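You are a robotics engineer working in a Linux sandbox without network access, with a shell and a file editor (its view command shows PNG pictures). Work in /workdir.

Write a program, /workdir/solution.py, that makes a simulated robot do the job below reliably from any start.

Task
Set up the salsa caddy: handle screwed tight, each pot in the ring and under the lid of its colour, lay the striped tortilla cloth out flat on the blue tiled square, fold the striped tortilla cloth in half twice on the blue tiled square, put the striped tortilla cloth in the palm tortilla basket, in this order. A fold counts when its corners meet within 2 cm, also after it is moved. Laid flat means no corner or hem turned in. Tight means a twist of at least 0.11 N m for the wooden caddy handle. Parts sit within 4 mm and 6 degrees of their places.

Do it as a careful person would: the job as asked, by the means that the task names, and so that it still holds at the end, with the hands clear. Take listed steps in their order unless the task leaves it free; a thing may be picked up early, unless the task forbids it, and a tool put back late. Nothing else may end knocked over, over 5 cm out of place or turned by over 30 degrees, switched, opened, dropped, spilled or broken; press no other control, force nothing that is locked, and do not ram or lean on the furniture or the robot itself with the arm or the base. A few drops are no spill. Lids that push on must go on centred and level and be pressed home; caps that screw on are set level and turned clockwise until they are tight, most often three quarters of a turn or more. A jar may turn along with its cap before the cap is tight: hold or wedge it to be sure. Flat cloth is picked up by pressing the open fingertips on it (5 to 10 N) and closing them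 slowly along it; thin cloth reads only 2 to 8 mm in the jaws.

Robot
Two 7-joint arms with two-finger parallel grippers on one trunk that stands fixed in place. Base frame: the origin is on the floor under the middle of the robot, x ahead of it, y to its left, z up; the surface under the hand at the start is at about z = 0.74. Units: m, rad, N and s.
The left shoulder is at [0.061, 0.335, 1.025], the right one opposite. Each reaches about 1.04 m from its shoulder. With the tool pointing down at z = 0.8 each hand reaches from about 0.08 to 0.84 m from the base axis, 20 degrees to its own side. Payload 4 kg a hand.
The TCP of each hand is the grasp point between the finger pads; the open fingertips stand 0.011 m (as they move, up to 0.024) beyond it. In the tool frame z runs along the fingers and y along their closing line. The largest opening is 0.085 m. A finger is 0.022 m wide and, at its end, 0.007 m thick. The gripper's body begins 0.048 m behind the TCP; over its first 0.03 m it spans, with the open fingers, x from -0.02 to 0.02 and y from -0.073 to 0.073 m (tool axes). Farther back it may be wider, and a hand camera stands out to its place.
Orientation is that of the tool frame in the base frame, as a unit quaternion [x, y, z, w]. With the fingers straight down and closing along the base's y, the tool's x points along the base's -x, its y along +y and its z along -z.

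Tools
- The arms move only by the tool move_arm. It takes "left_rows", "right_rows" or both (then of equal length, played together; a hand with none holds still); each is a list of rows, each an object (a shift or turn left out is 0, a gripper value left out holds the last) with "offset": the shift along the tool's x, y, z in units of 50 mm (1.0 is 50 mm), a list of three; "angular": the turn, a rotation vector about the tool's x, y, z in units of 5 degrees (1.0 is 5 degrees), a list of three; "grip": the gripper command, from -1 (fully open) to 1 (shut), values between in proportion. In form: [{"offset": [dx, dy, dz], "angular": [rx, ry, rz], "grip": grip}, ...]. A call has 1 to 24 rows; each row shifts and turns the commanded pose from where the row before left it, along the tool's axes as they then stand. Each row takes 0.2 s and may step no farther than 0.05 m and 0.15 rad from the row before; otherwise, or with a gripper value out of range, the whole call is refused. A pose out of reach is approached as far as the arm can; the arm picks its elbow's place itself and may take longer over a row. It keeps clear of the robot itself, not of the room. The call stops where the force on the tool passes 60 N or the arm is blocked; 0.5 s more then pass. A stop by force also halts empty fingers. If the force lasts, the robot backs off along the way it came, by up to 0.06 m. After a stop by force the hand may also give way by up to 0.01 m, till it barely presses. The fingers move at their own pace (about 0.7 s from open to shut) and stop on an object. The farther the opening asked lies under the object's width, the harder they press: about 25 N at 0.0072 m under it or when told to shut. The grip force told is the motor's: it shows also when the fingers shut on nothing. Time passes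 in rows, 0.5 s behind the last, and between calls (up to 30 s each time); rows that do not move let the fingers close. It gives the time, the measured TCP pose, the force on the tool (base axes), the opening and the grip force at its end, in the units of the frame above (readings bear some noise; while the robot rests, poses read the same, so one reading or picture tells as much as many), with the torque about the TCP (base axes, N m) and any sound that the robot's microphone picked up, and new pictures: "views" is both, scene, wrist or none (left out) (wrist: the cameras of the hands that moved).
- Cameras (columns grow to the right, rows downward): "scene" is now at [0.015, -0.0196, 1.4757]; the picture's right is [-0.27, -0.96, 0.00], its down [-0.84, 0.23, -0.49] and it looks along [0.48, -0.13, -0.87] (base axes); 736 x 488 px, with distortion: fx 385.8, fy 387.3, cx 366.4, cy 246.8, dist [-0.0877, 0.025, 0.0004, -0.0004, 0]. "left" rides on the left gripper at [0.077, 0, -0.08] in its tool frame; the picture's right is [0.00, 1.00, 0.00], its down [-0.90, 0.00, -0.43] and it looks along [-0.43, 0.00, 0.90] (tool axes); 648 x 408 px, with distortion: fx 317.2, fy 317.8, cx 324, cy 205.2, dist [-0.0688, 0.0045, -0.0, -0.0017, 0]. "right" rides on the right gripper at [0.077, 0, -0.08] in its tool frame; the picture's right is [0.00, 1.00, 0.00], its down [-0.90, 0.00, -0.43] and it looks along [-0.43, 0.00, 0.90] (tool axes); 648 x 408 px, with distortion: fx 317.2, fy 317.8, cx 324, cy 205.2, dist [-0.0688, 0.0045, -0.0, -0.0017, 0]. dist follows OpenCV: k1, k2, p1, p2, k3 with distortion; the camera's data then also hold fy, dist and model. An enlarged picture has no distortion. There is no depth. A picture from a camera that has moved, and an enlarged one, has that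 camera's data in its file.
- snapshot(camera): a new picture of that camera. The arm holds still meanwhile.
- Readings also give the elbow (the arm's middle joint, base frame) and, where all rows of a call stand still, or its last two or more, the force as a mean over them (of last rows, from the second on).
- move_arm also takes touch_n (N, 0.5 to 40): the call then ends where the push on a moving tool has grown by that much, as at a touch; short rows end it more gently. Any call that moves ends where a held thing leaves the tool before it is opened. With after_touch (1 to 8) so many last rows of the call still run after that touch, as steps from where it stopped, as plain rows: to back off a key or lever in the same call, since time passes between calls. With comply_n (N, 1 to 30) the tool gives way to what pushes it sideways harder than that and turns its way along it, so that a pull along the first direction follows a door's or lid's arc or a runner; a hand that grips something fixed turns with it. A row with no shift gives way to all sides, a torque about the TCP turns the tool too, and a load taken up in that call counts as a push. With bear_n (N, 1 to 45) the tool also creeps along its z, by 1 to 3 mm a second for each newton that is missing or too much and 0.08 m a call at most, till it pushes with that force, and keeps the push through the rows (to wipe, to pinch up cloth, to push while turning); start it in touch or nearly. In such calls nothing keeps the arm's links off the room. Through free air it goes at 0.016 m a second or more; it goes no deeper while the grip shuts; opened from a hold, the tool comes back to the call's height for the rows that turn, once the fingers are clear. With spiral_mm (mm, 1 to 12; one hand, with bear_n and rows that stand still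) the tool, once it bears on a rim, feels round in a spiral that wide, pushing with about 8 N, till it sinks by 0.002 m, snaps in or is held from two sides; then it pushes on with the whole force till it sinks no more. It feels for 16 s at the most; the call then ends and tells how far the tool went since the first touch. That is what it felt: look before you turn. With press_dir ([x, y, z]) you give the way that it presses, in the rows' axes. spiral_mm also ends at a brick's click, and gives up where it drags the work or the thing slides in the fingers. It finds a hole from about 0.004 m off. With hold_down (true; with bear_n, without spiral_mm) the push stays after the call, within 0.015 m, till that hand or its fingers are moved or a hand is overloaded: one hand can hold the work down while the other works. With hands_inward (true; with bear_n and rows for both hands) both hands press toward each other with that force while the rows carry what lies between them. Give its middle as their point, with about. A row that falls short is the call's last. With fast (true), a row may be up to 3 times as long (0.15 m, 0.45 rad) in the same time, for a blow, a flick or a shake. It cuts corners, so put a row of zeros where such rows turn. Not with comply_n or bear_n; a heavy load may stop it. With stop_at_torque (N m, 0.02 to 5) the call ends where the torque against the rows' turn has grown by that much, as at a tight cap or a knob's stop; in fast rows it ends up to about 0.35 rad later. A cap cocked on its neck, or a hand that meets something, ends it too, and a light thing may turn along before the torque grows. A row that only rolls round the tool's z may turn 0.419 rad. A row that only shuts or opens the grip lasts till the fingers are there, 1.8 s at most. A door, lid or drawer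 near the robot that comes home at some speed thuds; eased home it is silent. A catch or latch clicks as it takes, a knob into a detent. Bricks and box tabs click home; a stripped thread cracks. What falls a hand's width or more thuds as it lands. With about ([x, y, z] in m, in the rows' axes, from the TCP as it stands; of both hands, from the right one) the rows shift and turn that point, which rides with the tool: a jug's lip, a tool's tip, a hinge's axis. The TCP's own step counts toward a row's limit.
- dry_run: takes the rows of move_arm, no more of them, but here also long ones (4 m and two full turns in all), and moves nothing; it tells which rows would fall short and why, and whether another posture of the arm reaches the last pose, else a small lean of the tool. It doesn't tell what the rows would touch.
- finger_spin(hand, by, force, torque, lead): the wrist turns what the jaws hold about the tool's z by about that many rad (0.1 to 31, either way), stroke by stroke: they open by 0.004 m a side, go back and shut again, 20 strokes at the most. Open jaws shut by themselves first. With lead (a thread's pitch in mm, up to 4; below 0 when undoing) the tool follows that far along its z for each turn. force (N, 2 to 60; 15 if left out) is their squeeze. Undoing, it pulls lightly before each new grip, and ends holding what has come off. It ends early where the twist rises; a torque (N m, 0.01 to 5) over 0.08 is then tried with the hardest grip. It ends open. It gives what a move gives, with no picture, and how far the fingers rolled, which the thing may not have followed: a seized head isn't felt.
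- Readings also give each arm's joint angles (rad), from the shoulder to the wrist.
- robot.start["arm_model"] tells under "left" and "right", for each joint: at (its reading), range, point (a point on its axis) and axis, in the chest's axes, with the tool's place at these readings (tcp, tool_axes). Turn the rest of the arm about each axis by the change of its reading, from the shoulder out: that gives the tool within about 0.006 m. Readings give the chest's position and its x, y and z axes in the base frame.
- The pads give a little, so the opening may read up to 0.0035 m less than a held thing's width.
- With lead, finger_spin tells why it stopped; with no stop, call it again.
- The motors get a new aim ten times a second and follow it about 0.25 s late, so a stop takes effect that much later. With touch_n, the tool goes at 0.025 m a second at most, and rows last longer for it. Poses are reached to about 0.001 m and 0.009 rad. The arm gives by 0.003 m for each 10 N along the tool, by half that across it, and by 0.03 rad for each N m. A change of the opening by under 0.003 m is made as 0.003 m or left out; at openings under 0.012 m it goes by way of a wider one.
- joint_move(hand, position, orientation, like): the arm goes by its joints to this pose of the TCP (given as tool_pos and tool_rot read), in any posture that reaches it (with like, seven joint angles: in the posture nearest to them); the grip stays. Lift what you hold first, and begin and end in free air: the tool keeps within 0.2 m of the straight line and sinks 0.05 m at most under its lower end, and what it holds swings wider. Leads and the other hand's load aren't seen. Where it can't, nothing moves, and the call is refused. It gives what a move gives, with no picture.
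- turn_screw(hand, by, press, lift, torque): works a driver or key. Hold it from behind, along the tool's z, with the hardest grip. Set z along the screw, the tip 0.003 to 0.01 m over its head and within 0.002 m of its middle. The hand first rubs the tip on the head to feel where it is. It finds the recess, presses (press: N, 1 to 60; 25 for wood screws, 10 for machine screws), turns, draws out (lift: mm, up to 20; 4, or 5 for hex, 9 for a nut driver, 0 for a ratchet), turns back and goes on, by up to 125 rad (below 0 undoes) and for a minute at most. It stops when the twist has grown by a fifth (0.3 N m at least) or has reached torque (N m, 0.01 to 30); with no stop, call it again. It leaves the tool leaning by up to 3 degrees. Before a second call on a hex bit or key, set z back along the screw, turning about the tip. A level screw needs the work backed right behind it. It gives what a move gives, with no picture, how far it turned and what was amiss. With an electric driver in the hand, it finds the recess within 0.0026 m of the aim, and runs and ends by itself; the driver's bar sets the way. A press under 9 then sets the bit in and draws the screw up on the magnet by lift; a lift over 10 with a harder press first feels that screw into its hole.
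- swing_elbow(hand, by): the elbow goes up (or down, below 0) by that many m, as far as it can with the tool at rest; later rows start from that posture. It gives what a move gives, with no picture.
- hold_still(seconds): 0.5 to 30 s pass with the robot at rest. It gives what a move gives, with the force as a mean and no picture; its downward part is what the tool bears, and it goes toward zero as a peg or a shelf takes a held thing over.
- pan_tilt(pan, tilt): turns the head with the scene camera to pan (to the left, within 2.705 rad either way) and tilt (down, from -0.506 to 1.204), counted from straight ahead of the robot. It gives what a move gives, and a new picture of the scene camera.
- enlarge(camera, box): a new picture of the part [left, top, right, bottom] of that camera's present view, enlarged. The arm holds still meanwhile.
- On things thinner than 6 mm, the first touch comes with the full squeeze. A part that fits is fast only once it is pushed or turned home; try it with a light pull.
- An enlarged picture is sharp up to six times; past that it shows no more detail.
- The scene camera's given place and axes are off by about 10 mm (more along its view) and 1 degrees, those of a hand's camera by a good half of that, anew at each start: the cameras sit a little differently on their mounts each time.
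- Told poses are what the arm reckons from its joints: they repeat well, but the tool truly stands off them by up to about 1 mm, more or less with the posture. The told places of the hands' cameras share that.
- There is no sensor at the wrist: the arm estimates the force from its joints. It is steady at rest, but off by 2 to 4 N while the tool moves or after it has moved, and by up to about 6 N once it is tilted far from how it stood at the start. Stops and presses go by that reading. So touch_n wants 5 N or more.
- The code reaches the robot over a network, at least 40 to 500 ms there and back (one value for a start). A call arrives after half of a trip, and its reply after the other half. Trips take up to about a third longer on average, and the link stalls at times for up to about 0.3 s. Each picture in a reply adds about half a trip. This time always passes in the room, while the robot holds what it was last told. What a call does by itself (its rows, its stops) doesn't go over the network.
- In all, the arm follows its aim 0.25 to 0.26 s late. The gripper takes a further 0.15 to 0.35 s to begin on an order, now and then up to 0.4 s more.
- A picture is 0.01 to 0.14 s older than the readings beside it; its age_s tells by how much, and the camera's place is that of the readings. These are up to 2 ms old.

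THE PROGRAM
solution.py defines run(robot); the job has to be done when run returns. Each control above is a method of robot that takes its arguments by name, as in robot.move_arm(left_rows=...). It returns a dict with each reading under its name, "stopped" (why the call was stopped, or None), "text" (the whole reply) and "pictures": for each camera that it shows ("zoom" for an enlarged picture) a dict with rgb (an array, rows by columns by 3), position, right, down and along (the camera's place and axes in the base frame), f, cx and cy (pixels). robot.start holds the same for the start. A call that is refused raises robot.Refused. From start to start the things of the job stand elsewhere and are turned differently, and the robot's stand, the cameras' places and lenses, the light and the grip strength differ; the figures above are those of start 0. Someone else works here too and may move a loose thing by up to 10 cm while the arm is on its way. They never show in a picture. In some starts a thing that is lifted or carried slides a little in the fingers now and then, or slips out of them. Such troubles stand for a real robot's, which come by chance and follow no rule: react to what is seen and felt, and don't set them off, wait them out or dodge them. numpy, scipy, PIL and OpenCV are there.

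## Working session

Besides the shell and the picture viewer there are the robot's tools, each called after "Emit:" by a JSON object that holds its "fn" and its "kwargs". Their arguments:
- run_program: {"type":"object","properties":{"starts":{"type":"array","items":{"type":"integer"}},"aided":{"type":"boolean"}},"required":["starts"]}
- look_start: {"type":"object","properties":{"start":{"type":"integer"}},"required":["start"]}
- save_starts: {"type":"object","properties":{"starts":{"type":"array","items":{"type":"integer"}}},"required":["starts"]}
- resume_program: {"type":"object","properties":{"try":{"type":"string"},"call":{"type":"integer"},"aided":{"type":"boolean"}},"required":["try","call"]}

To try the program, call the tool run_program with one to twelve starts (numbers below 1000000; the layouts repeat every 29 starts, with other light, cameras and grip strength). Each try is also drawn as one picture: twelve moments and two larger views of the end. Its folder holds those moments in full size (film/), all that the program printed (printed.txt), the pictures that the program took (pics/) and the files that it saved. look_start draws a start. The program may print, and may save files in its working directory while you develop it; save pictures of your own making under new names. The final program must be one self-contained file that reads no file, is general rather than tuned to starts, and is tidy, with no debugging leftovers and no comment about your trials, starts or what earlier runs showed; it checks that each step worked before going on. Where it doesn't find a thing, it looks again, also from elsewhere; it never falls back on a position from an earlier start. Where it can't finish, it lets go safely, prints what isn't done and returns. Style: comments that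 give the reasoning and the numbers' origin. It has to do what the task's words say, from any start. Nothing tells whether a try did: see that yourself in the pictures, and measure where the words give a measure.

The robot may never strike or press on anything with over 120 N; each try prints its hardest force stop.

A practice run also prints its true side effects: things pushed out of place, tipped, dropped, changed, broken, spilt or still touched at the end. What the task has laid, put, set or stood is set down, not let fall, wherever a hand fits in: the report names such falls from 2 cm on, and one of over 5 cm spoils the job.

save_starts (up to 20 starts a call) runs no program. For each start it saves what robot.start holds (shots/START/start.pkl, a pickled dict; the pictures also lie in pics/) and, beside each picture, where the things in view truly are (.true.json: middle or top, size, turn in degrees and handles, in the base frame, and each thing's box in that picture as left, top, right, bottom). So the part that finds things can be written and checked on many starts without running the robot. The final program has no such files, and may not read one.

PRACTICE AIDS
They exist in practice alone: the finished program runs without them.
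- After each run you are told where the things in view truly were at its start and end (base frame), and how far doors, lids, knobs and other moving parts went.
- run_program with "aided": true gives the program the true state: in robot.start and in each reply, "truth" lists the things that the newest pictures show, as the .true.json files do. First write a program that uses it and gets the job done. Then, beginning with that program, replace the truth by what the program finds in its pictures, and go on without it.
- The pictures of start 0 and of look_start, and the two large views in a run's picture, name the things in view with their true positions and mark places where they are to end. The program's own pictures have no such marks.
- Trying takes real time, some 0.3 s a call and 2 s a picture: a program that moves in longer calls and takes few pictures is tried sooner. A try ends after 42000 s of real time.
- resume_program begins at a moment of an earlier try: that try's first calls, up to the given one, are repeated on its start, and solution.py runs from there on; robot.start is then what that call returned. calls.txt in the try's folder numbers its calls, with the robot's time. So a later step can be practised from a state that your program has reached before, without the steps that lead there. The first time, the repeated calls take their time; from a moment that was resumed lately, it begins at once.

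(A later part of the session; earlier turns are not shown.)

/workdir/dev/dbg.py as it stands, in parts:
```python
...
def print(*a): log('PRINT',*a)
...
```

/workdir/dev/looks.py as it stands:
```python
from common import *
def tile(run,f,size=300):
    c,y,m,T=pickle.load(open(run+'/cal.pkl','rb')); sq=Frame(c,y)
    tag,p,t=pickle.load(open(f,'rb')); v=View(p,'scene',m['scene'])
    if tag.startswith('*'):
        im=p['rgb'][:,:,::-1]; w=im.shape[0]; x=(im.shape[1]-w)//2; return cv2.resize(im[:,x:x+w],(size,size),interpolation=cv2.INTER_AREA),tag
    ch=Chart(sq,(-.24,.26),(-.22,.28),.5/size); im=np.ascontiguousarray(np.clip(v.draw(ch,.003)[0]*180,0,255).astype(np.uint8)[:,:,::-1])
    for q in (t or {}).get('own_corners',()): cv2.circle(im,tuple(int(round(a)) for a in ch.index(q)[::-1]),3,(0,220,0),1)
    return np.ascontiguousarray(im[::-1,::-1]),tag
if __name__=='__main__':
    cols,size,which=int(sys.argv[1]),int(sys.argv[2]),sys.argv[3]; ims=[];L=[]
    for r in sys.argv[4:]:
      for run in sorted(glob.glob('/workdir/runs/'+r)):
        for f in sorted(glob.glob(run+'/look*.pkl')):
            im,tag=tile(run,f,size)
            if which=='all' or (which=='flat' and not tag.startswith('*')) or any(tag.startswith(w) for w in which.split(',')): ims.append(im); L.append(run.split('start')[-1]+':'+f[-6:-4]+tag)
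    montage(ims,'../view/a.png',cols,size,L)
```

```bash
cd /workdir/dev; python3 folds.py '066*' '072*' '073*' | cut -c1-120; cat lk.py pk.py; for s in 174 180 181; do echo $s; grep "PEEK\|NOTE look\|NOTE pinch\|NOTE lifted" ../runs/079_start$s/out.txt | grep -B2 -A3 PEEK | cut -c1-170|head -24; done
```

```text
066:100 z 1 F1  6 a-b( -4,  5) d-c(  2,  4) | F2  13 a-b( 11,  3) d-c( -1, -2) ab-cd(  7,  0) [2.7, 3.6] | B   8 a-b(  4
066:110 z 2 F1  5 a-b(  1,  5) d-c(  4,  4) | F2 114 a-b( 16,106) d-c( 31, 89) ab-cd( 28,  2) [2.0, 2.3]
066:87  z23 F1 24 a-b(-17, 17) d-c( -9,  4)
066:87  z 9 F1 42 a-b( 17,-39) d-c( 21,  5) | F2  63 a-b(  8,-14) d-c( 46, -3) ab-cd(-21,-44) [2.0, 2.0]
066:90  z 5 F1  5 a-b(  1,  5) d-c(  3,  3) | F2  13 a-b(  9,  4) d-c(  2, -2) ab-cd(  8,  1) [2.9, 3.2] | B   9 a-b(  6
066:91  z 4 F1 23 a-b( 12, 11) d-c( 13, 19)
066:91  z 4 F1  7 a-b( -5,  3) d-c( -5,  5) | F2  25 a-b( 22,  5) d-c(  0,  3) ab-cd( 13,  4) [2.4, 2.9]
066:91  z 3 F1 10 a-b( -5,  8) d-c( -3,  2) | F2  27 a-b( 17,  3) d-c( -9,  0) ab-cd( 13,  6) [2.9, 2.9] | B  77 a-b( 36
066:93  z 5 F1 15 a-b( -7, 13) d-c( -5,  3) | F2  20 a-b( 17,  9) d-c( 15, 13) ab-cd(  0, -2) [2.4, 2.8]
066:93  z 9 F1 12 a-b( -6, -3) d-c( -5,  3)
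066:97  z10 F1 13 a-b(  3,  4) d-c(  7,  3) | F2  18 a-b( 13,  6) d-c(  6, -1) ab-cd(  8,  0) [2.8, 3.2] | B  15 a-b(  0
066:99  z 3 F1  5 a-b(  3,  2) d-c(  3,  4) | F2  12 a-b(  5, -2) d-c(  3, -1) ab-cd(  6, -6) [3.4, 2.3] | B   5 a-b(  1
072:123 z 1 F1 24 a-b( -3,  5) d-c(-14, 20)
072:124 z 6 F1 15 a-b( 10,  2) d-c( 11, 10)
072:125 z13 F1  9 a-b(  1,  7) d-c(  2,  8)
073:130 z 6 F1 11 a-b( 10,  6) d-c(  5,  5) | F2  15 a-b(  2, 12) d-c(  0, -3) ab-cd( 11,  2) [2.7, 2.4]
073:132 z 8 F1 10 a-b(  2,  2) d-c(  5,  5) | F2  52 a-b( 39, 35) d-c(  2, -3) ab-cd(  8, -6) [3.2, 2.7]
073:140 z 2 F1 12 a-b( -8, 10) d-c( -6,  3) | F2  36 a-b( 19,  5) d-c( -6,  1) ab-cd( 22, 10) [2.9, 3.2]
073:161 z13 F1 77 a-b( 23,  5) d-c( 19, 75)
073:169 z 2 F1  7 a-b(  2,  4) d-c(  5,  6)
"""lk.py COLS SIZE RUNPREFIX start:look,look ..."""
from looks import *
import re
def pinches(run):
    out={};k=0;last=''
    for l in open(run+'/out.txt'):
        if l.startswith('NOTE look'): k=int(l.split()[2])
        if l.startswith('  #'): last=l
        if l.startswith('NOTE pinch'): out.setdefault(k,[]).extend((eval(p),float(o)) for p,o in re.findall(r'p=(\[.*?\]).*? o=([-\d.e]+)',last))
    return out
cols,size=int(sys.argv[1]),int(sys.argv[2]); ims=[];L=[]
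for a in sys.argv[4:]:
    s,ks=a.split(':'); run=f'/workdir/runs/{sys.argv[3]}_start{s}' if sys.argv[3]!='-' else glob.glob(f'/workdir/runs/{s}*')[0]; P=pinches(run)
    c,y,m,T=pickle.load(open(run+'/cal.pkl','rb')); sq=Frame(c,y)
    if '-' in ks: ks=','.join(map(str,range(int(ks.split('-')[0]),int(ks.split('-')[1])+1)))
    for k in ks.split(','):
        if not os.path.exists(f'{run}/look{int(k):02d}.pkl'): continue
        tag,p,t=pickle.load(open(f'{run}/look{int(k):02d}.pkl','rb'))
        if tag=='*': ims.append(tile(run,f'{run}/look{int(k):02d}.pkl',size)[0]); L.append(f'{s}:{k}'); continue
        v=View(p,'scene',m['scene']); ch=Chart(sq,(-.19,.19),(-.19,.19),.38/size)
        im=np.ascontiguousarray(np.clip(v.draw(ch,.003)[0]*170,0,255).astype(np.uint8)[:size,:size,::-1][::-1,::-1])
        px=lambda q:tuple(size-1-int(round(a)) for a in ch.index(q)[::-1])
        for i,q in enumerate(t['own_corners'] if t else ()):
            col=(0,160,0) if q[2]<.7425 else (255,0,0); cv2.circle(im,px(q),2,col,1); cv2.putText(im,'ABCD'[i],px(q),0,.45,col,1)
        for q,o in P.get(int(k),()): cv2.drawMarker(im,px(q),(0,0,0),cv2.MARKER_CROSS,10,1)
        ims.append(im); L.append(f"{s}:{k} {t['lies_open'] if t else ''} "+' '.join('%.1f'%(o*1e3) for q,o in P.get(int(k),())))
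montage(ims,'../view/a.png',cols,size,L)
"""pk.py RUNNO start:peekindex,... : crops of the peek pictures"""
import sys,glob,re,cv2,numpy as np
from common import montage
ims=[];L=[]
for a in sys.argv[3:]:
    s,ks=a.split(':'); run=f'/workdir/runs/{sys.argv[2]}_start{s}'
    lines=open(run+'/out.txt').read().split('\n')
    n=0; idx=[]
    for l in lines:
        if re.match(r'  #\d+ snapshot left',l): n+=1
        if l.startswith('PEEK'): idx.append(n)
    pics=sorted(p for p in glob.glob(run+'/pics/*_left.*') if not p.endswith('json'))
    off=len(pics)-n
    for k in ks.split(','):
        im=cv2.imread(pics[off+idx[int(k)]-1]); ims.append(cv2.resize(im[130:408,185:463],(470,470),interpolation=cv2.INTER_CUBIC)); L.append(f'{s}:{k}')
montage(ims,'../view/a.png',int(sys.argv[1]),470,L)
174
NOTE look 12 open 0.97 sides [288. 285. 293. 291.] blunt [3. 5. 3. 3.] 0.97 [[146, -152, 4], [-140, -158, 10], [-159, 130, 8], [131, 140, 1]]
NOTE pinch [0.002, 0.002] [30.5, 30.4]
PEEK [[143, -142, 4], [-146, -137, 11], [-154, 120, 8], [135, 119, 1]]
NOTE lifted [0.002, 0.002]
PEEK [[140, 186, 24], [-148, 158, 45], [-140, 184, 40], [146, 180, 54]]
NOTE look 13 open 0.51 sides [297. 141. 295. 153.] blunt [6. 3. 2. 1.] 0.51 [[143, 83, 1], [-149, 68, 1], [-140, 71, 8], [150, 55, 1]]
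NOTE pinch [0.0081, 0.0028] [30.0, 30.1]
PEEK [[129, 80, 1], [-131, 69, 1], [-115, 75, 8], [135, 51, 2]]
NOTE lifted [0.0028, 0.0028]
PEEK [[-201, 74, 29], [-211, 64, 27], [-232, 88, 55], [-206, 53, 31]]
NOTE look 14 open 0.27 sides [153. 162. 155. 142.] blunt [ 4. 11. 13.  1.] 0.27 [[-90, 83, 3], [-94, 79, 3], [-71, 92, 10], [-93, 56, 1]]
NOTE look 15 open 0.27 sides [153. 162. 155. 143.] blunt [ 4. 11. 13.  1.] 0.27 [[-90, 83, 3], [-94, 79, 3], [-71, 92, 10], [-93, 56, 1]]
NOTE pinch [0.0036, 0.0059] [9.8, 5.0]
180
NOTE look 5 open 0.98 sides [292. 289. 285. 293.] blunt [5. 2. 1. 2.] 0.98 [[160, -147, 2], [-136, -163, 1], [-153, 127, 1], [140, 141, 1]]
NOTE pinch [0.0036, 0.0023] [8.5, 4.7]
PEEK [[159, -135, 1], [-136, -145, 1], [-150, 113, 1], [146, 115, 1]]
NOTE lifted [0.0021, 0.0023]
PEEK [[137, 169, 19], [-151, 169, 40], [-138, 195, 40], [136, 205, 52]]
NOTE look 6 open 0.51 sides [302. 144. 291. 151.] blunt [10.  5.  4.  3.] 0.52 [[144, 83, 6], [-151, 68, 1], [-140, 75, 2], [154, 54, 1]]
NOTE pinch [0.0076, 0.0044] [20.8, 4.9]
PEEK [[131, 81, 6], [-133, 64, 1], [-119, 72, 2], [135, 55, 1]]
NOTE lifted [0.0027, 0.004]
PEEK [[-194, 84, 30], [-215, 80, 32], [-243, 77, 58], [-197, 59, 24]]
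NOTE look 7 open 0.27 sides [162. 157. 148. 144.] blunt [ 8. 11.  5.  0.] 0.27 [[-92, 88, 1], [-92, 87, 7], [-69, 95, 4], [-98, 62, 1]]
NOTE look 8 open 0.27 sides [163. 158. 147. 144.] blunt [ 8. 11.  5.  1.] 0.27 [[-92, 88, 1], [-92, 87, 7], [-69, 95, 4], [-98, 62, 1]]
NOTE pinch [0.0101, 0.0076] [14.0, 11.9]
--
NOTE look 16 open 0.97 sides [287. 284. 288. 297.] blunt [3. 3. 1. 3.] 0.98 [[-139, 142, 5], [-140, -149, 1], [149, -150, 1], [147, 148, 1]]
NOTE pinch [0.0021, 0.0023] [7.5, 6.0]
PEEK [[-136, 129, 6], [-137, -133, 1], [155, -130, 1], [154, 122, 2]]
NOTE lifted [0.0021, 0.0021]
PEEK [[-135, 173, 34], [-139, 168, 35], [137, 186, 21], [142, 185, 50]]
NOTE look 17 open 0.50 sides [299. 145. 284. 147.] blunt [10.  4.  5.  4.] 0.5 [[-132, 75, 6], [-145, 70, 1], [146, 80, 6], [154, 55, 2]]
NOTE pinch [0.0092, 0.0044] [23.1, 4.5]
PEEK [[-118, 62, 6], [-130, 56, 1], [131, 79, 5], [135, 57, 2]]
NOTE lifted [0.0027, 0.0021]
PEEK [[-217, 75, 49], [-214, 57, 27], [-190, 84, 26], [-197, 71, 21]]
181
NOTE look 7 open 0.98 sides [291. 295. 291. 288.] blunt [6. 3. 4. 2.] 0.99 [[141, 164, 1], [149, -127, 1], [-145, -135, 4], [-145, 163, 1]]
NOTE pinch [0.002, 0.002] [7.5, 22.0]
PEEK [[153, 132, 1], [148, -108, 1], [-145, -116, 4], [-137, 147, 1]]
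NOTE lifted [0.002, 0.002]
PEEK [[155, 217, 63], [141, 147, 29], [-149, 162, 39], [-134, 193, 37]]
NOTE look 8 open 0.51 sides [308. 144. 293. 152.] blunt [16.  4.  5.  1.] 0.52 [[156, 68, 1], [142, 99, 1], [-154, 82, 1], [-137, 87, 3]]
NOTE look 9 open 0.51 sides [308. 144. 293. 152.] blunt [17.  4.  5.  1.] 0.52 [[156, 68, 1], [142, 99, 1], [-154, 82, 1], [-137, 87, 3]]
NOTE pinch [0.0027, 0.0096] [37.7, 26.1]
--
NOTE look 14 open 0.98 sides [294. 289. 285. 292.] blunt [4. 2. 2. 4.] 0.97 [[-151, -136, 2], [-157, 159, 1], [139, 161, 3], [131, -134, 1]]
NOTE pinch [0.0016, 0.002] [13.0, 33.1]
PEEK [[-156, -115, 1], [-152, 145, 1], [142, 143, 3], [134, -117, 1]]
NOTE lifted [0.0016, 0.002]
PEEK [[-152, 169, 42], [-140, 202, 42], [153, 209, 49], [132, 186, 22]]
NOTE look 15 open 0.50 sides [314. 144. 302. 140.] blunt [15. 15. 14.  9.] 0.51 [[-165, 68, 7], [-143, 87, 1], [149, 80, 5], [126, 97, 1]]
NOTE look 16 open 0.51 sides [314. 144. 303. 141.] blunt [15. 15. 14. 10.] 0.51 [[-165, 68, 7], [-143, 87, 1], [149, 80, 5], [126, 97, 1]]
NOTE pinch [0.002, 0.002] [37.5, 37.8]
--
NOTE look 17 open 0.97 sides [292. 289. 286. 293.] blunt [5. 2. 4. 4.] 0.98 [[-148, 169, 1], [143, 150, 1], [121, -139, 11], [-167, -117, 1]]
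NOTE pinch [0.0016, 0.0016] [38.2, 37.1]
PEEK [[-146, 156, 1], [145, 135, 1], [125, -120, 12], [-164, -100, 1]]
NOTE lifted [0.0016, 0.0016]
PEEK [[-146, 187, 42], [142, 179, 35], [146, 162, 43], [-141, 178, 37]]
NOTE look 18 open 0.50 sides [297. 147. 293. 147.] blunt [12.  4.  4.  1.] 0.52 [[-146, 86, 1], [146, 87, 1], [154, 73, 1], [-143, 84, 1]]
```

```bash
cd /workdir/dev; python3 lk.py 4 400 079 174:12,13 180:5,6,16,17 181:7,8,14,15 178:8,9
```

```text
(no output)
```

View /workdir/view/a.png

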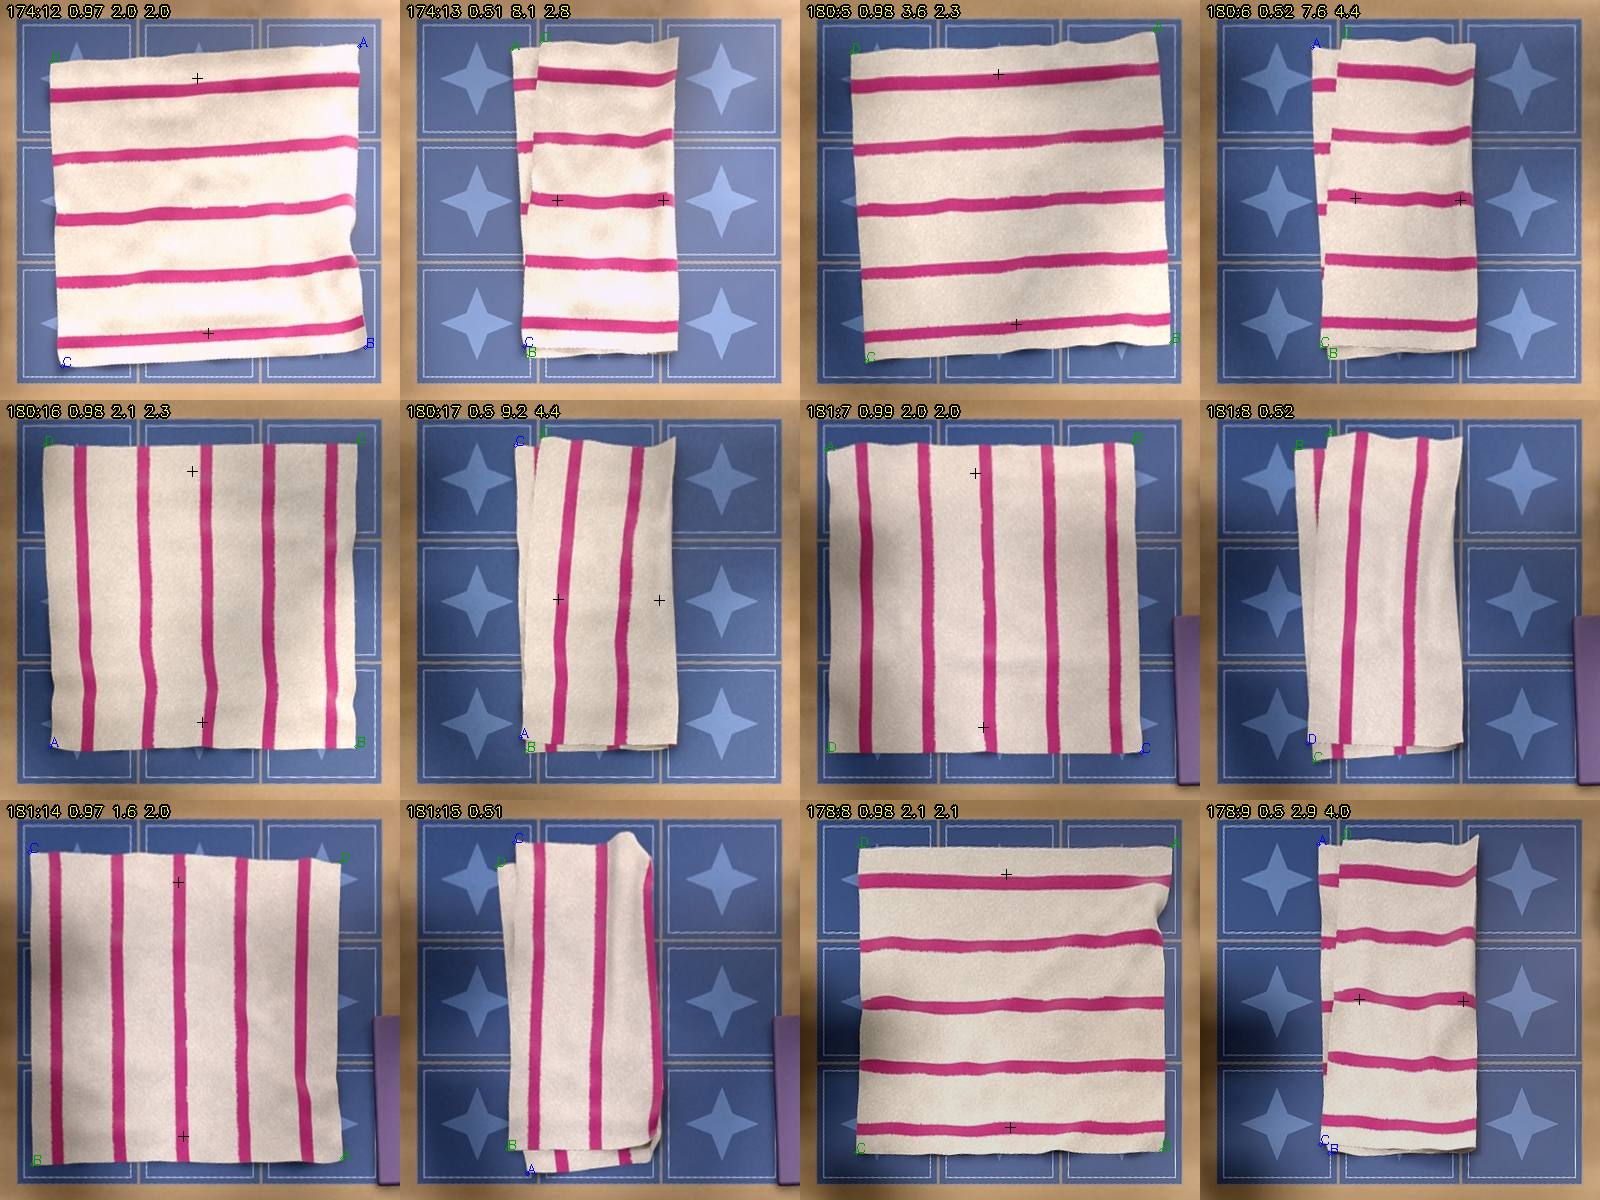

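```bash
cd /workdir/dev; cat > hang.py <<'EOF'
"""per-layer corners (a b c d) before, at pinch (shift), hanging, laid for fold N"""
import sys,glob,re,numpy as np
N=int(sys.argv[1])
f=lambda c:' '.join('(%4d,%4d,%2d)'%tuple(np.round(v)) for v in c)
for r in sys.argv[2:]:
  for run in sorted(glob.glob('/workdir/runs/'+r)):
    prev=None;P=[];O=[];order=None;np_=0
    for l in open(run+'/out.txt'):
        if l.startswith(('NOTE lifted','NOTE pinch')): O.append([round(x*1e3,1) for x in eval(re.search(r'\[.*?\]',l).group(0))])
        if l.startswith('PEEK'): P.append(np.array(eval(l[5:]))); np_+=1
        if l.startswith('NOTE look'):
            m=re.search(r'([\d.]+) (\[\[.*\]\])',l)
            if not m: continue
            o,c=float(m.group(1)),np.array(eval(m.group(2)))
            st=0 if o>.93 else prev+1 if P and prev is not None else None
            if st==0: order=[np.argmax(c[:,:2]@d) for d in ((1,1),(1,-1),(-1,-1),(-1,1))]
            elif st==N:
                D=np.linalg.norm(c[order][:,None]-c[order],axis=2)
                print(run.split('/')[-1],'look',l.split()[2],'peeks',np_-2,'gap %.0f'%(D.max() if N>1 else max(D[0,1],D[2,3])),O)
                print('   was ',f(last[order]))
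                if len(P)>0: print('   pin ',f((P[0]-last)[order]))
                if len(P)>1: print('   hang',f(P[1][order]))
                print('   laid',f(c[order]))
            prev=st;P=[];O=[];last=c
EOF
python3 hang.py 2 079_start175 079_start179 079_start181 079_start183 079_start184 '073*'; python3 lk.py 5 320 079 175:12 179:9 181:18 183:11 184:11 175:13 179:10 181:19 183:12 184:12; cp ../view/a.png ../view/b.png; python3 pk.py 4 079 175:2,3 179:2,3 181:6,7 183:2,3 184:2,3
```

```text
079_start175 look 13 peeks 2 gap 27 [[4.4, 2.3], [3.2, 2.0]]
   was  ( 143,  76, 2) ( 136,  68, 1) (-158,  47, 2) (-150,  64, 4)
   pin  ( -20,  -6, 1) ( -17,  -5, 0) (  17, -11, 0) (  21,  -6, 1)
   hang (-189,  80,40) (-199,  63,32) (-209,  64,33) (-224,  77,52)
   laid ( -72,  80, 1) ( -90,  60, 1) ( -94,  68, 2) ( -77,  82, 3)
079_start179 look 10 peeks 2 gap 29 [[3.2, 3.2], [2.0, 2.9]]
   was  ( 141,  79, 1) ( 153,  70, 1) (-144,  79, 1) (-146,  80, 2)
   pin  ( -24,   8, 0) ( -24,  12, 0) (  16,  -4, 0) (  15,  -4, 0)
   hang (-189, 105,52) (-191,  99,36) (-213,  89,29) (-208,  97,47)
   laid ( -69, 103, 1) ( -88,  96, 1) ( -94,  89, 1) ( -84, 100, 1)
079_start181 look 19 peeks 6 gap 28 [[2.4, 3.2], [2.4, 2.7]]
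   was  ( 146,  87, 1) ( 154,  73, 1) (-143,  84, 1) (-146,  86, 1)
   pin  ( -19,  -2, 1) ( -22,   5, 0) (  17,   0, 0) (  22,   0, 0)
   hang (-193,  99,41) (-208, 102,40) (-210, 102,38) (-221,  99,43)
   laid ( -66,  91, 0) ( -88, 104, 3) ( -91, 104, 4) ( -90, 103, 5)
079_start183 look 12 peeks 2 gap 117 [[1.6, 3.2], [1.6, 3.2]]
   was  ( 150,  72, 4) ( 146,  67, 2) (-149,  68, 3) (-144,  73, 2)
   pin  ( -15,  -4, 0) (  -7,  -8, 2) (  14,  -1, 0) (  15,  -3, 1)
   hang (-196,  82,34) (-173, -11, 1) (-234, -27,-17) (-224,  72,33)
   laid ( -88,  82, 1) ( -75, -21, 2) (-146, -20, 5) ( -92,  81, 1)
079_start184 look 12 peeks 2 gap 38 [[3.2, 4.4], [2.3, 2.3]]
   was  ( 140,  72, 1) ( 141,  70, 1) (-157,  59, 4) (-149,  71, 3)
   pin  ( -15,  -1, 0) ( -15,   0, 0) (  27,  11,-1) (  27,   7, 0)
   hang (-183,  83,39) (-195,  80,31) (-194,  99,58) (-213, 105,64)
   laid ( -80,  88, 1) ( -98,  78, 7) ( -72, 102, 4) ( -70, 104, 5)
073_start130 look 7 peeks 2 gap 15 [[3.1, 2.4], [2.7, 2.4]]
   was  ( 155,  80, 1) ( 145,  74, 1) (-145,  83, 1) (-140,  88, 1)
   pin  ( -29,   8, 0) ( -23,   6, 0) (  44,  16, 0) (  42,  10, 1)
   hang (-145, 101,45) (-147,  89,45) (-156,  97,49) (-178,  94,50)
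   laid ( -53, 108, 1) ( -55,  96, 2) ( -65, 102, 1) ( -65,  99, 2)
073_start132 look 8 peeks 2 gap 52 [[3.2, 2.7], [3.2, 2.7]]
   was  ( 151,  74, 5) ( 149,  72, 2) (-149,  67, 1) (-144,  72, 9)
   pin  ( -30,   1, 0) ( -25,  -3, 0) (  35,   7, 0) (  38,   5, 0)
   hang (-147,  85,52) (-152,  53,24) (-151,  74,46) (-190,  77,46)
   laid ( -39,  89, 3) ( -78,  54, 1) ( -67,  79, 1) ( -65,  76, 9)
073_start140 look 10 peeks 2 gap 36 [[2.9, 3.2], [2.9, 3.2]]
   was  ( 146,  71, 1) ( 154,  61, 2) (-140,  68, 1) (-146,  71, 1)
   pin  ( -34,   0, 1) ( -31,   9, 1) (  32,   3, 0) (  35,   4, 0)
   hang (-156,  82,49) (-175,  83,43) (-181,  71,40) (-190,  74,39)
   laid ( -38,  88, 1) ( -57,  83, 1) ( -66,  75, 1) ( -72,  76, 1)
```

View /workdir/view/b.png

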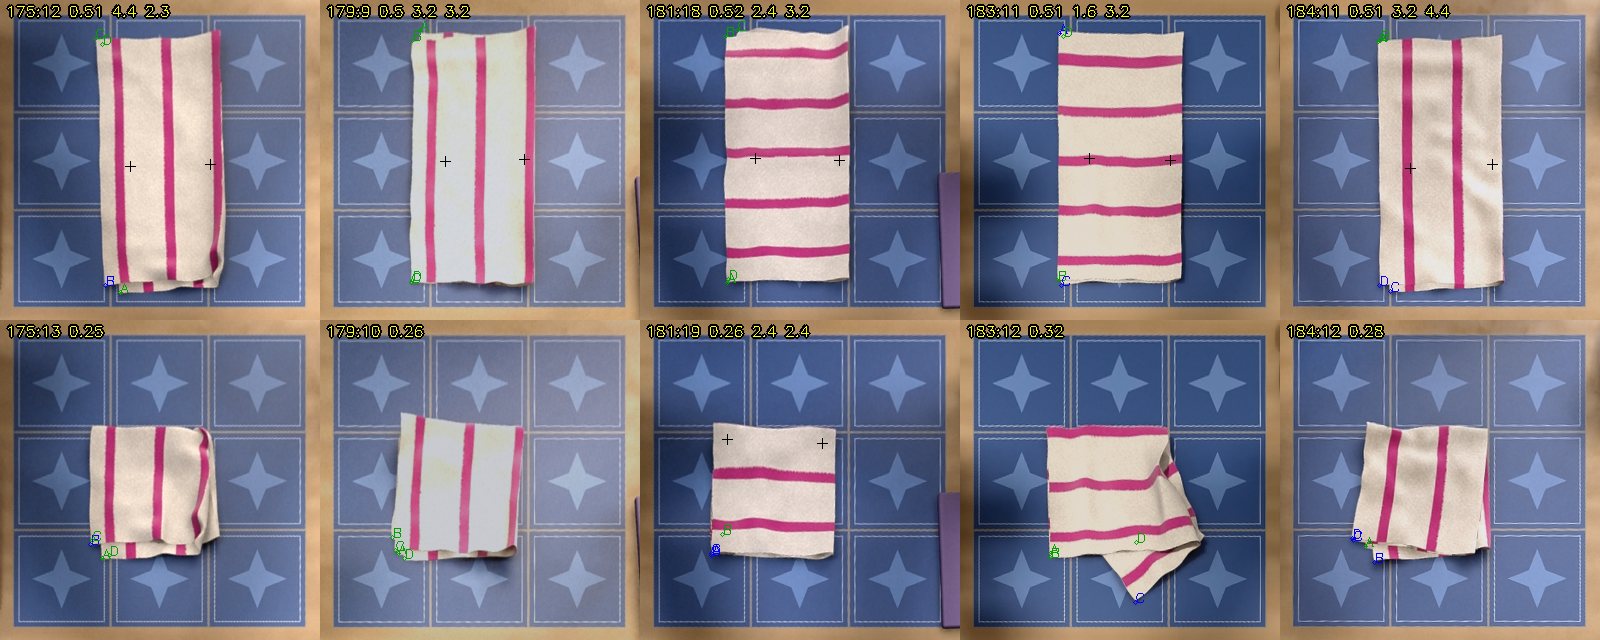

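View /workdir/view/a.png

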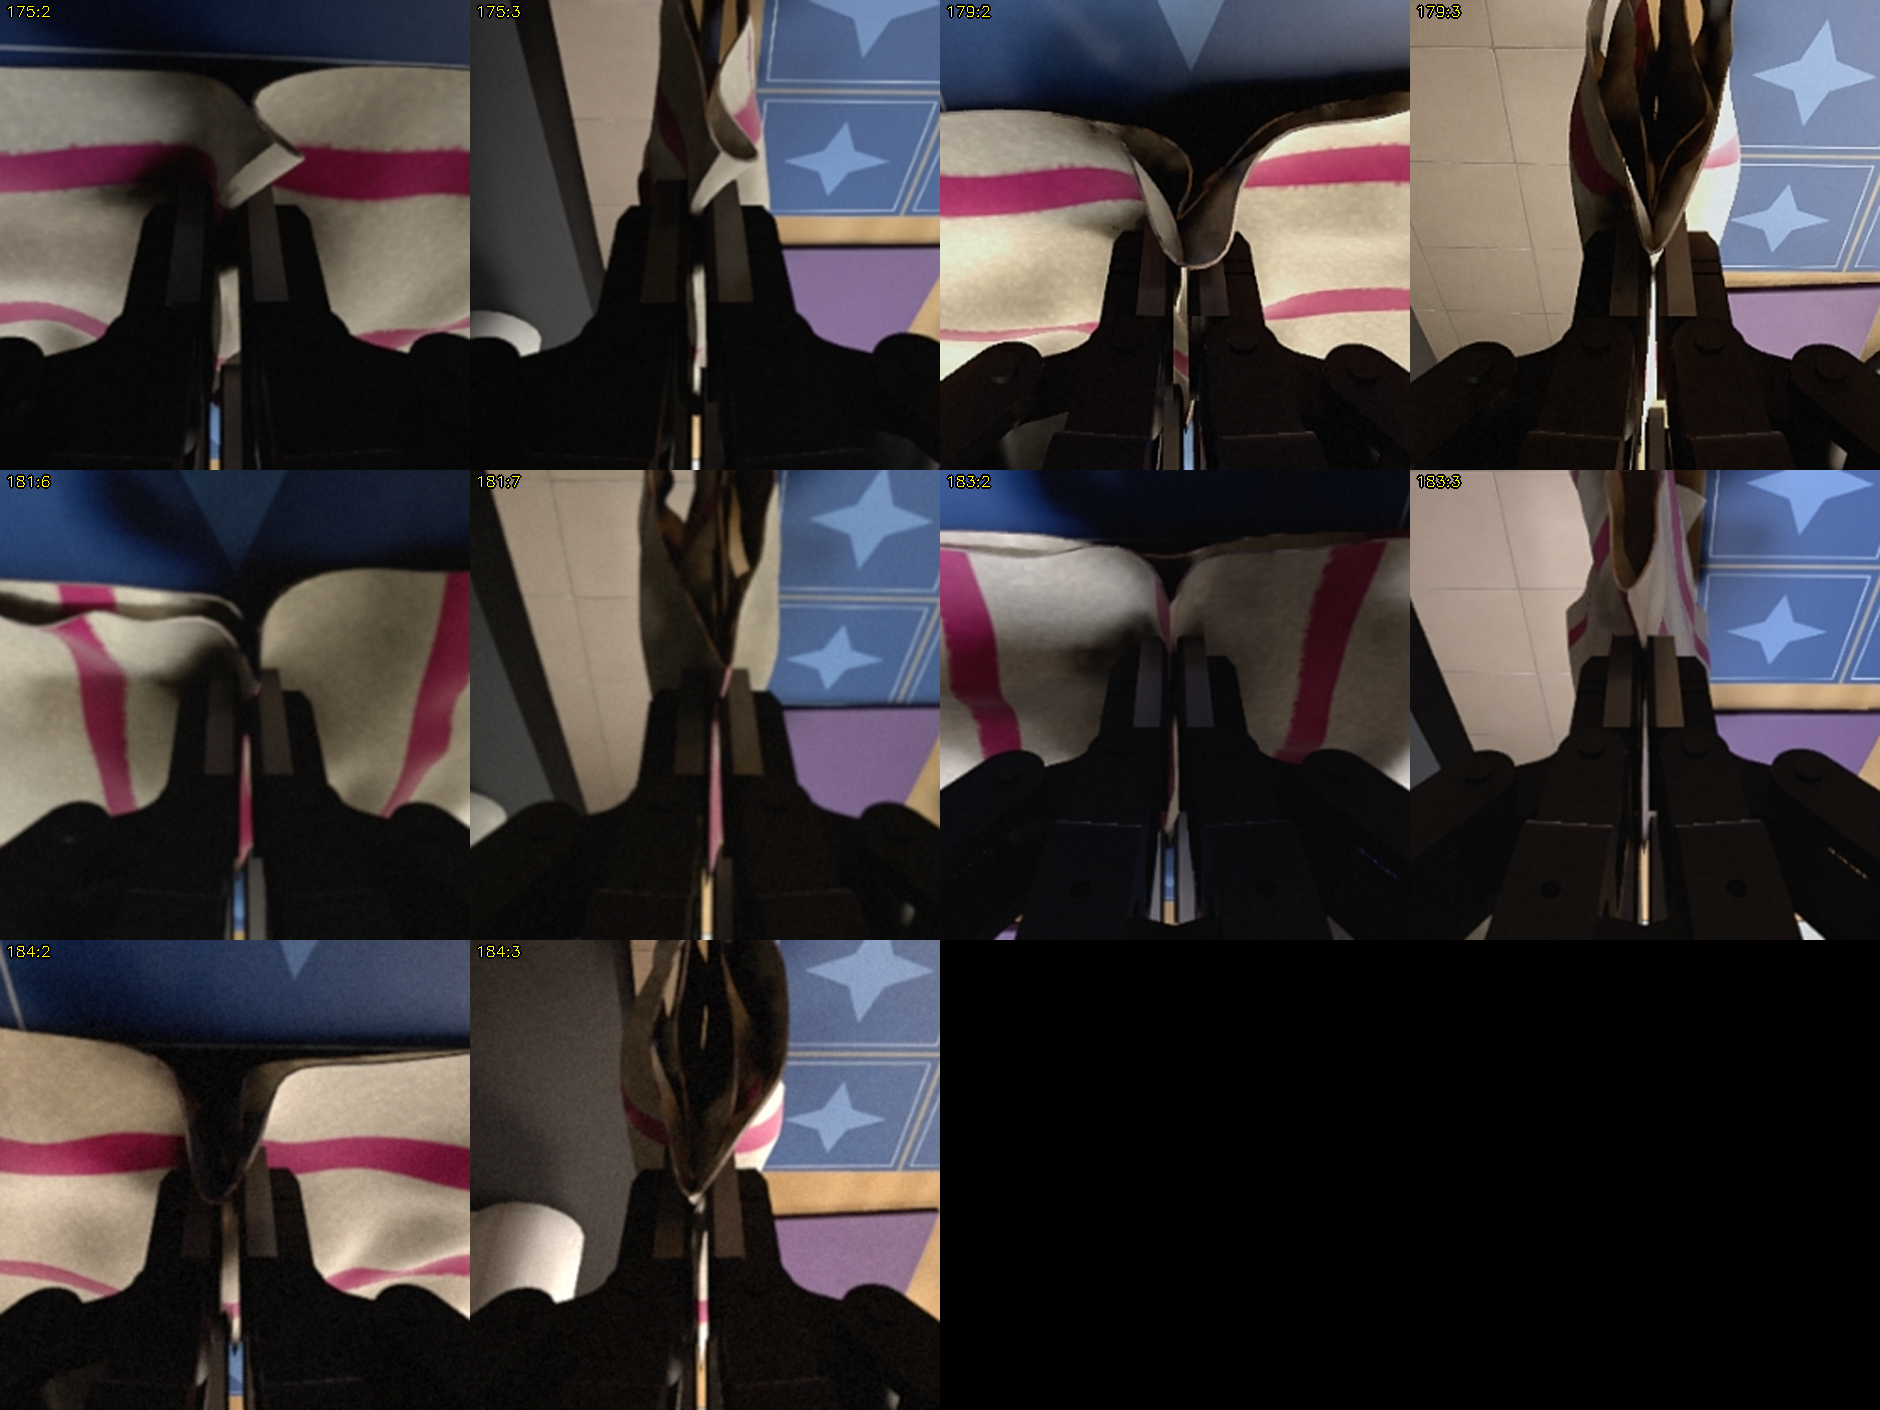

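```bash
cd /workdir/dev; python3 lk.py 6 300 079 182:7,8,9,10,12,13,14,15,16,18,20,22 185:11,12,13,15,16,18 176:8,10,11,13,17,20; grep -h "blocked" ../runs/079_start1{76,83,85}/out.txt | grep '^  #' | cut -c1-520; grep -h "out of reach" ../runs/079_start1{76,85}/out.txt | grep '^  #' | cut -c1-420
```

```text
  #434 move_arm t=1009.3 real=2430 {'bear_n': 36} l[16] p=[0.6807, 0.1601, 0.7658] F=[0.2, -0.3, 3.4] Mz=-0.03 o=0.0043 g=0.0 q7=-1.669 e=[0.415, 0.2611, 1.24] stopped in row 16 (left hand): the arm was blocked (hand on something outside); the commanded pose is now the measured one ['stops so far: 1']
  #515 move_arm t=1187.1 real=2943  l[4] p=[0.4814, 0.1457, 0.7783] F=[1.4, -1.2, -0.9] Mz=-0.12 o=0.004 g=0.0 q7=1.438 e=[0.3759, 0.3561, 1.301] r[4] p=[0.6715, 0.151, 0.7694] F=[1.7, -0.4, -0.3] Mz=0.25 o=0.004 g=0.1 q7=-0.663 e=[0.368, -0.056, 1.109] stopped in row 4 (right hand): the arm was blocked; the commanded pose is now the measured one ['the left forearm leant on something, up to 26 N', 'stops so far: 2']
  #308 move_arm t=691.8 real=1091  l[24] p=[0.7255, 0.0424, 0.9552] F=[0.2, -1.5, -0.1] Mz=0.07 o=0.04 g=0.0 q7=-0.379 e=[0.44, 0.262, 1.1929] r[24] p=[0.4923, 0.0846, 0.9594] F=[1.7, -1.5, 0.1] Mz=0.1 o=0.0404 g=0.0 q7=-1.089 e=[0.2829, -0.142, 1.3281] stopped in row 24 (left hand): the arm was blocked (arm near the other arm); the commanded pose is now the measured one ['stops so far: 1']
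  #319 move_arm t=717.5 real=1113  l[24] p=[0.7267, 0.0458, 0.9573] F=[0.2, -1.1, -0.7] Mz=-0.02 o=0.04 g=0.1 q7=-0.374 e=[0.4421, 0.2619, 1.1881] r[24] p=[0.4935, 0.0826, 0.9591] F=[0.8, -1.0, 0.0] Mz=-0.03 o=0.0404 g=0.1 q7=-1.089 e=[0.2829, -0.141, 1.328] stopped in row 24 (left hand): the arm was blocked (arm near the other arm); the commanded pose is now the measured one ['stops so far: 2']
  #330 move_arm t=742.3 real=1138  l[24] p=[0.7267, 0.0423, 0.9563] F=[0.1, -1.1, -1.0] Mz=0.12 o=0.04 g=0.0 q7=-0.372 e=[0.4408, 0.2589, 1.1891] r[24] p=[0.491, 0.0825, 0.9567] F=[-0.4, 1.0, -2.0] Mz=0.12 o=0.0404 g=0.0 q7=-1.087 e=[0.2809, -0.1422, 1.3299] stopped in row 24 (left hand): the arm was blocked (arm near the other arm); the commanded pose is now the measured one ['stops so far: 3']
  #341 move_arm t=767.3 real=1163  l[24] p=[0.7225, 0.0461, 0.9551] F=[-0.4, -0.9, -2.0] Mz=0.09 o=0.04 g=0.1 q7=-0.396 e=[0.4419, 0.2672, 1.1899] r[24] p=[0.4947, 0.0776, 0.9577] F=[0.5, 0.3, 0.0] Mz=-0.1 o=0.0404 g=0.0 q7=-1.082 e=[0.282, -0.1441, 1.3301] stopped in row 24 (left hand): the arm was blocked (arm near the other arm); the commanded pose is now the measured one ['stops so far: 4']
  #428 move_arm t=1102.6 real=2553 {'bear_n': 36} r[9] p=[0.701, -0.0676, 0.7656] F=[-0.4, -1.4, 2.9] Mz=-0.12 o=0.0047 g=0.2 q7=-1.857 e=[0.4151, -0.1711, 1.1859] stopped in row 9 (right hand): the arm was blocked; the commanded pose is now the measured one ['stops so far: 1']
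  #348 move_arm t=800.9 real=1985  l[10] p=[0.46, -0.1024, 0.9562] F=[-0.5, -0.9, 1.4] Mz=0.0 o=0.0047 g=0.1 q7=1.742 e=[0.3202, 0.171, 1.3151] r[10] p=[0.7069, -0.0926, 0.9572] F=[-0.4, 0.1, 0.9] Mz=0.19 o=0.0043 g=0.0 q7=2.642 e=[0.4301, -0.2681, 1.216]  ['left hand out of reach, approached as far as the arm can: row 2 (row 2: the arm would meet the other arm; short by 0.005 m and 0.035 rad)']
  #373 move_arm t=865.3 real=2075  l[10] p=[0.482, -0.063, 0.9585] F=[0.1, -0.7, 0.0] Mz=-0.14 o=0.0056 g=0.1 q7=1.71 e=[0.3388, 0.212, 1.3171] r[10] p=[0.7261, -0.07, 0.9555] F=[-0.9, -1.1, -0.7] Mz=0.23 o=0.0043 g=0.0 q7=-0.37 e=[0.416, -0.2468, 1.2321]  ['left hand out of reach, approached as far as the arm can: row 1 (row 1: the arm would meet the other arm; short by 0.015 m and 0.087 rad)']
  #416 move_arm t=966.0 real=2340  l[24] p=[0.4755, -0.0416, 0.966] F=[1.0, 0.1, 1.2] Mz=-0.01 o=0.0059 g=0.0 q7=1.443 e=[0.3329, 0.234, 1.3301] r[24] p=[0.7023, -0.0494, 0.9616] F=[0.1, 0.4, -1.0] Mz=0.04 o=0.004 g=0.0 q7=-0.162 e=[0.3808, -0.205, 1.2668]  ['left hand out of reach, approached as far as the arm can: row 24 (row 24: the arm would meet the other arm; short by 0.019 m and 0.105 rad)']
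  #488 move_arm t=1251.9 real=2764  l[13] p=[0.4229, 0.1107, 0.8007] F=[-1.1, -0.9, 2.3] Mz=0.04 o=0.0039 g=0.0 q7=1.97 e=[0.3143, 0.2739, 1.355] r[13] p=[0.6985, 0.1677, 0.7913] F=[-1.0, -1.3, 0.9] Mz=0.1 o=0.0052 g=0.1 q7=-0.606 e=[0.378, -0.0741, 1.1259]  ['left hand out of reach, approached as far as the arm can: row 11 (row 11: the arm would meet the other arm; short by 0.013 m and 0.0 rad)', 'stops so far: 1']
```

View /workdir/view/a.png

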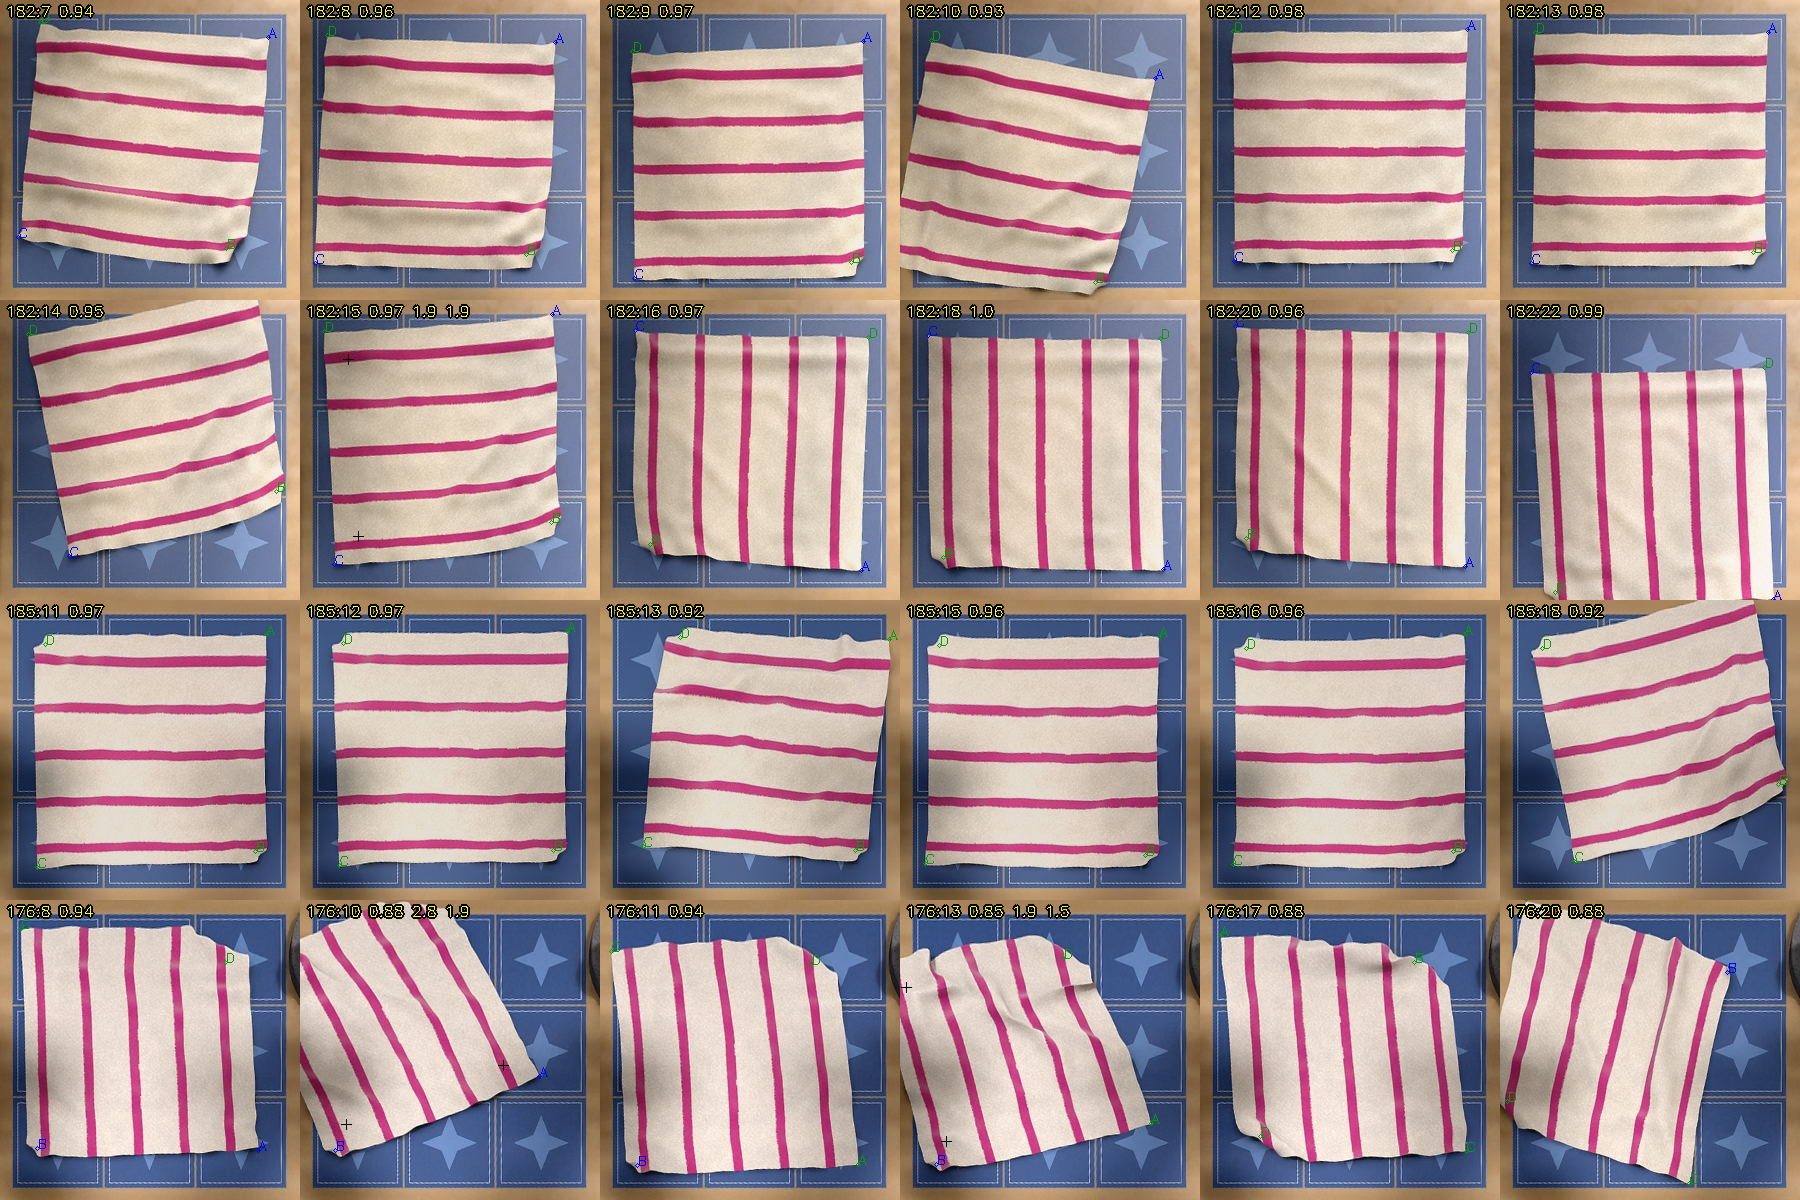

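```bash
cd /workdir/dev; python3 lk.py 5 360 079 182:2-6 185:2-11 176:2-6
```

```text
(no output)
```

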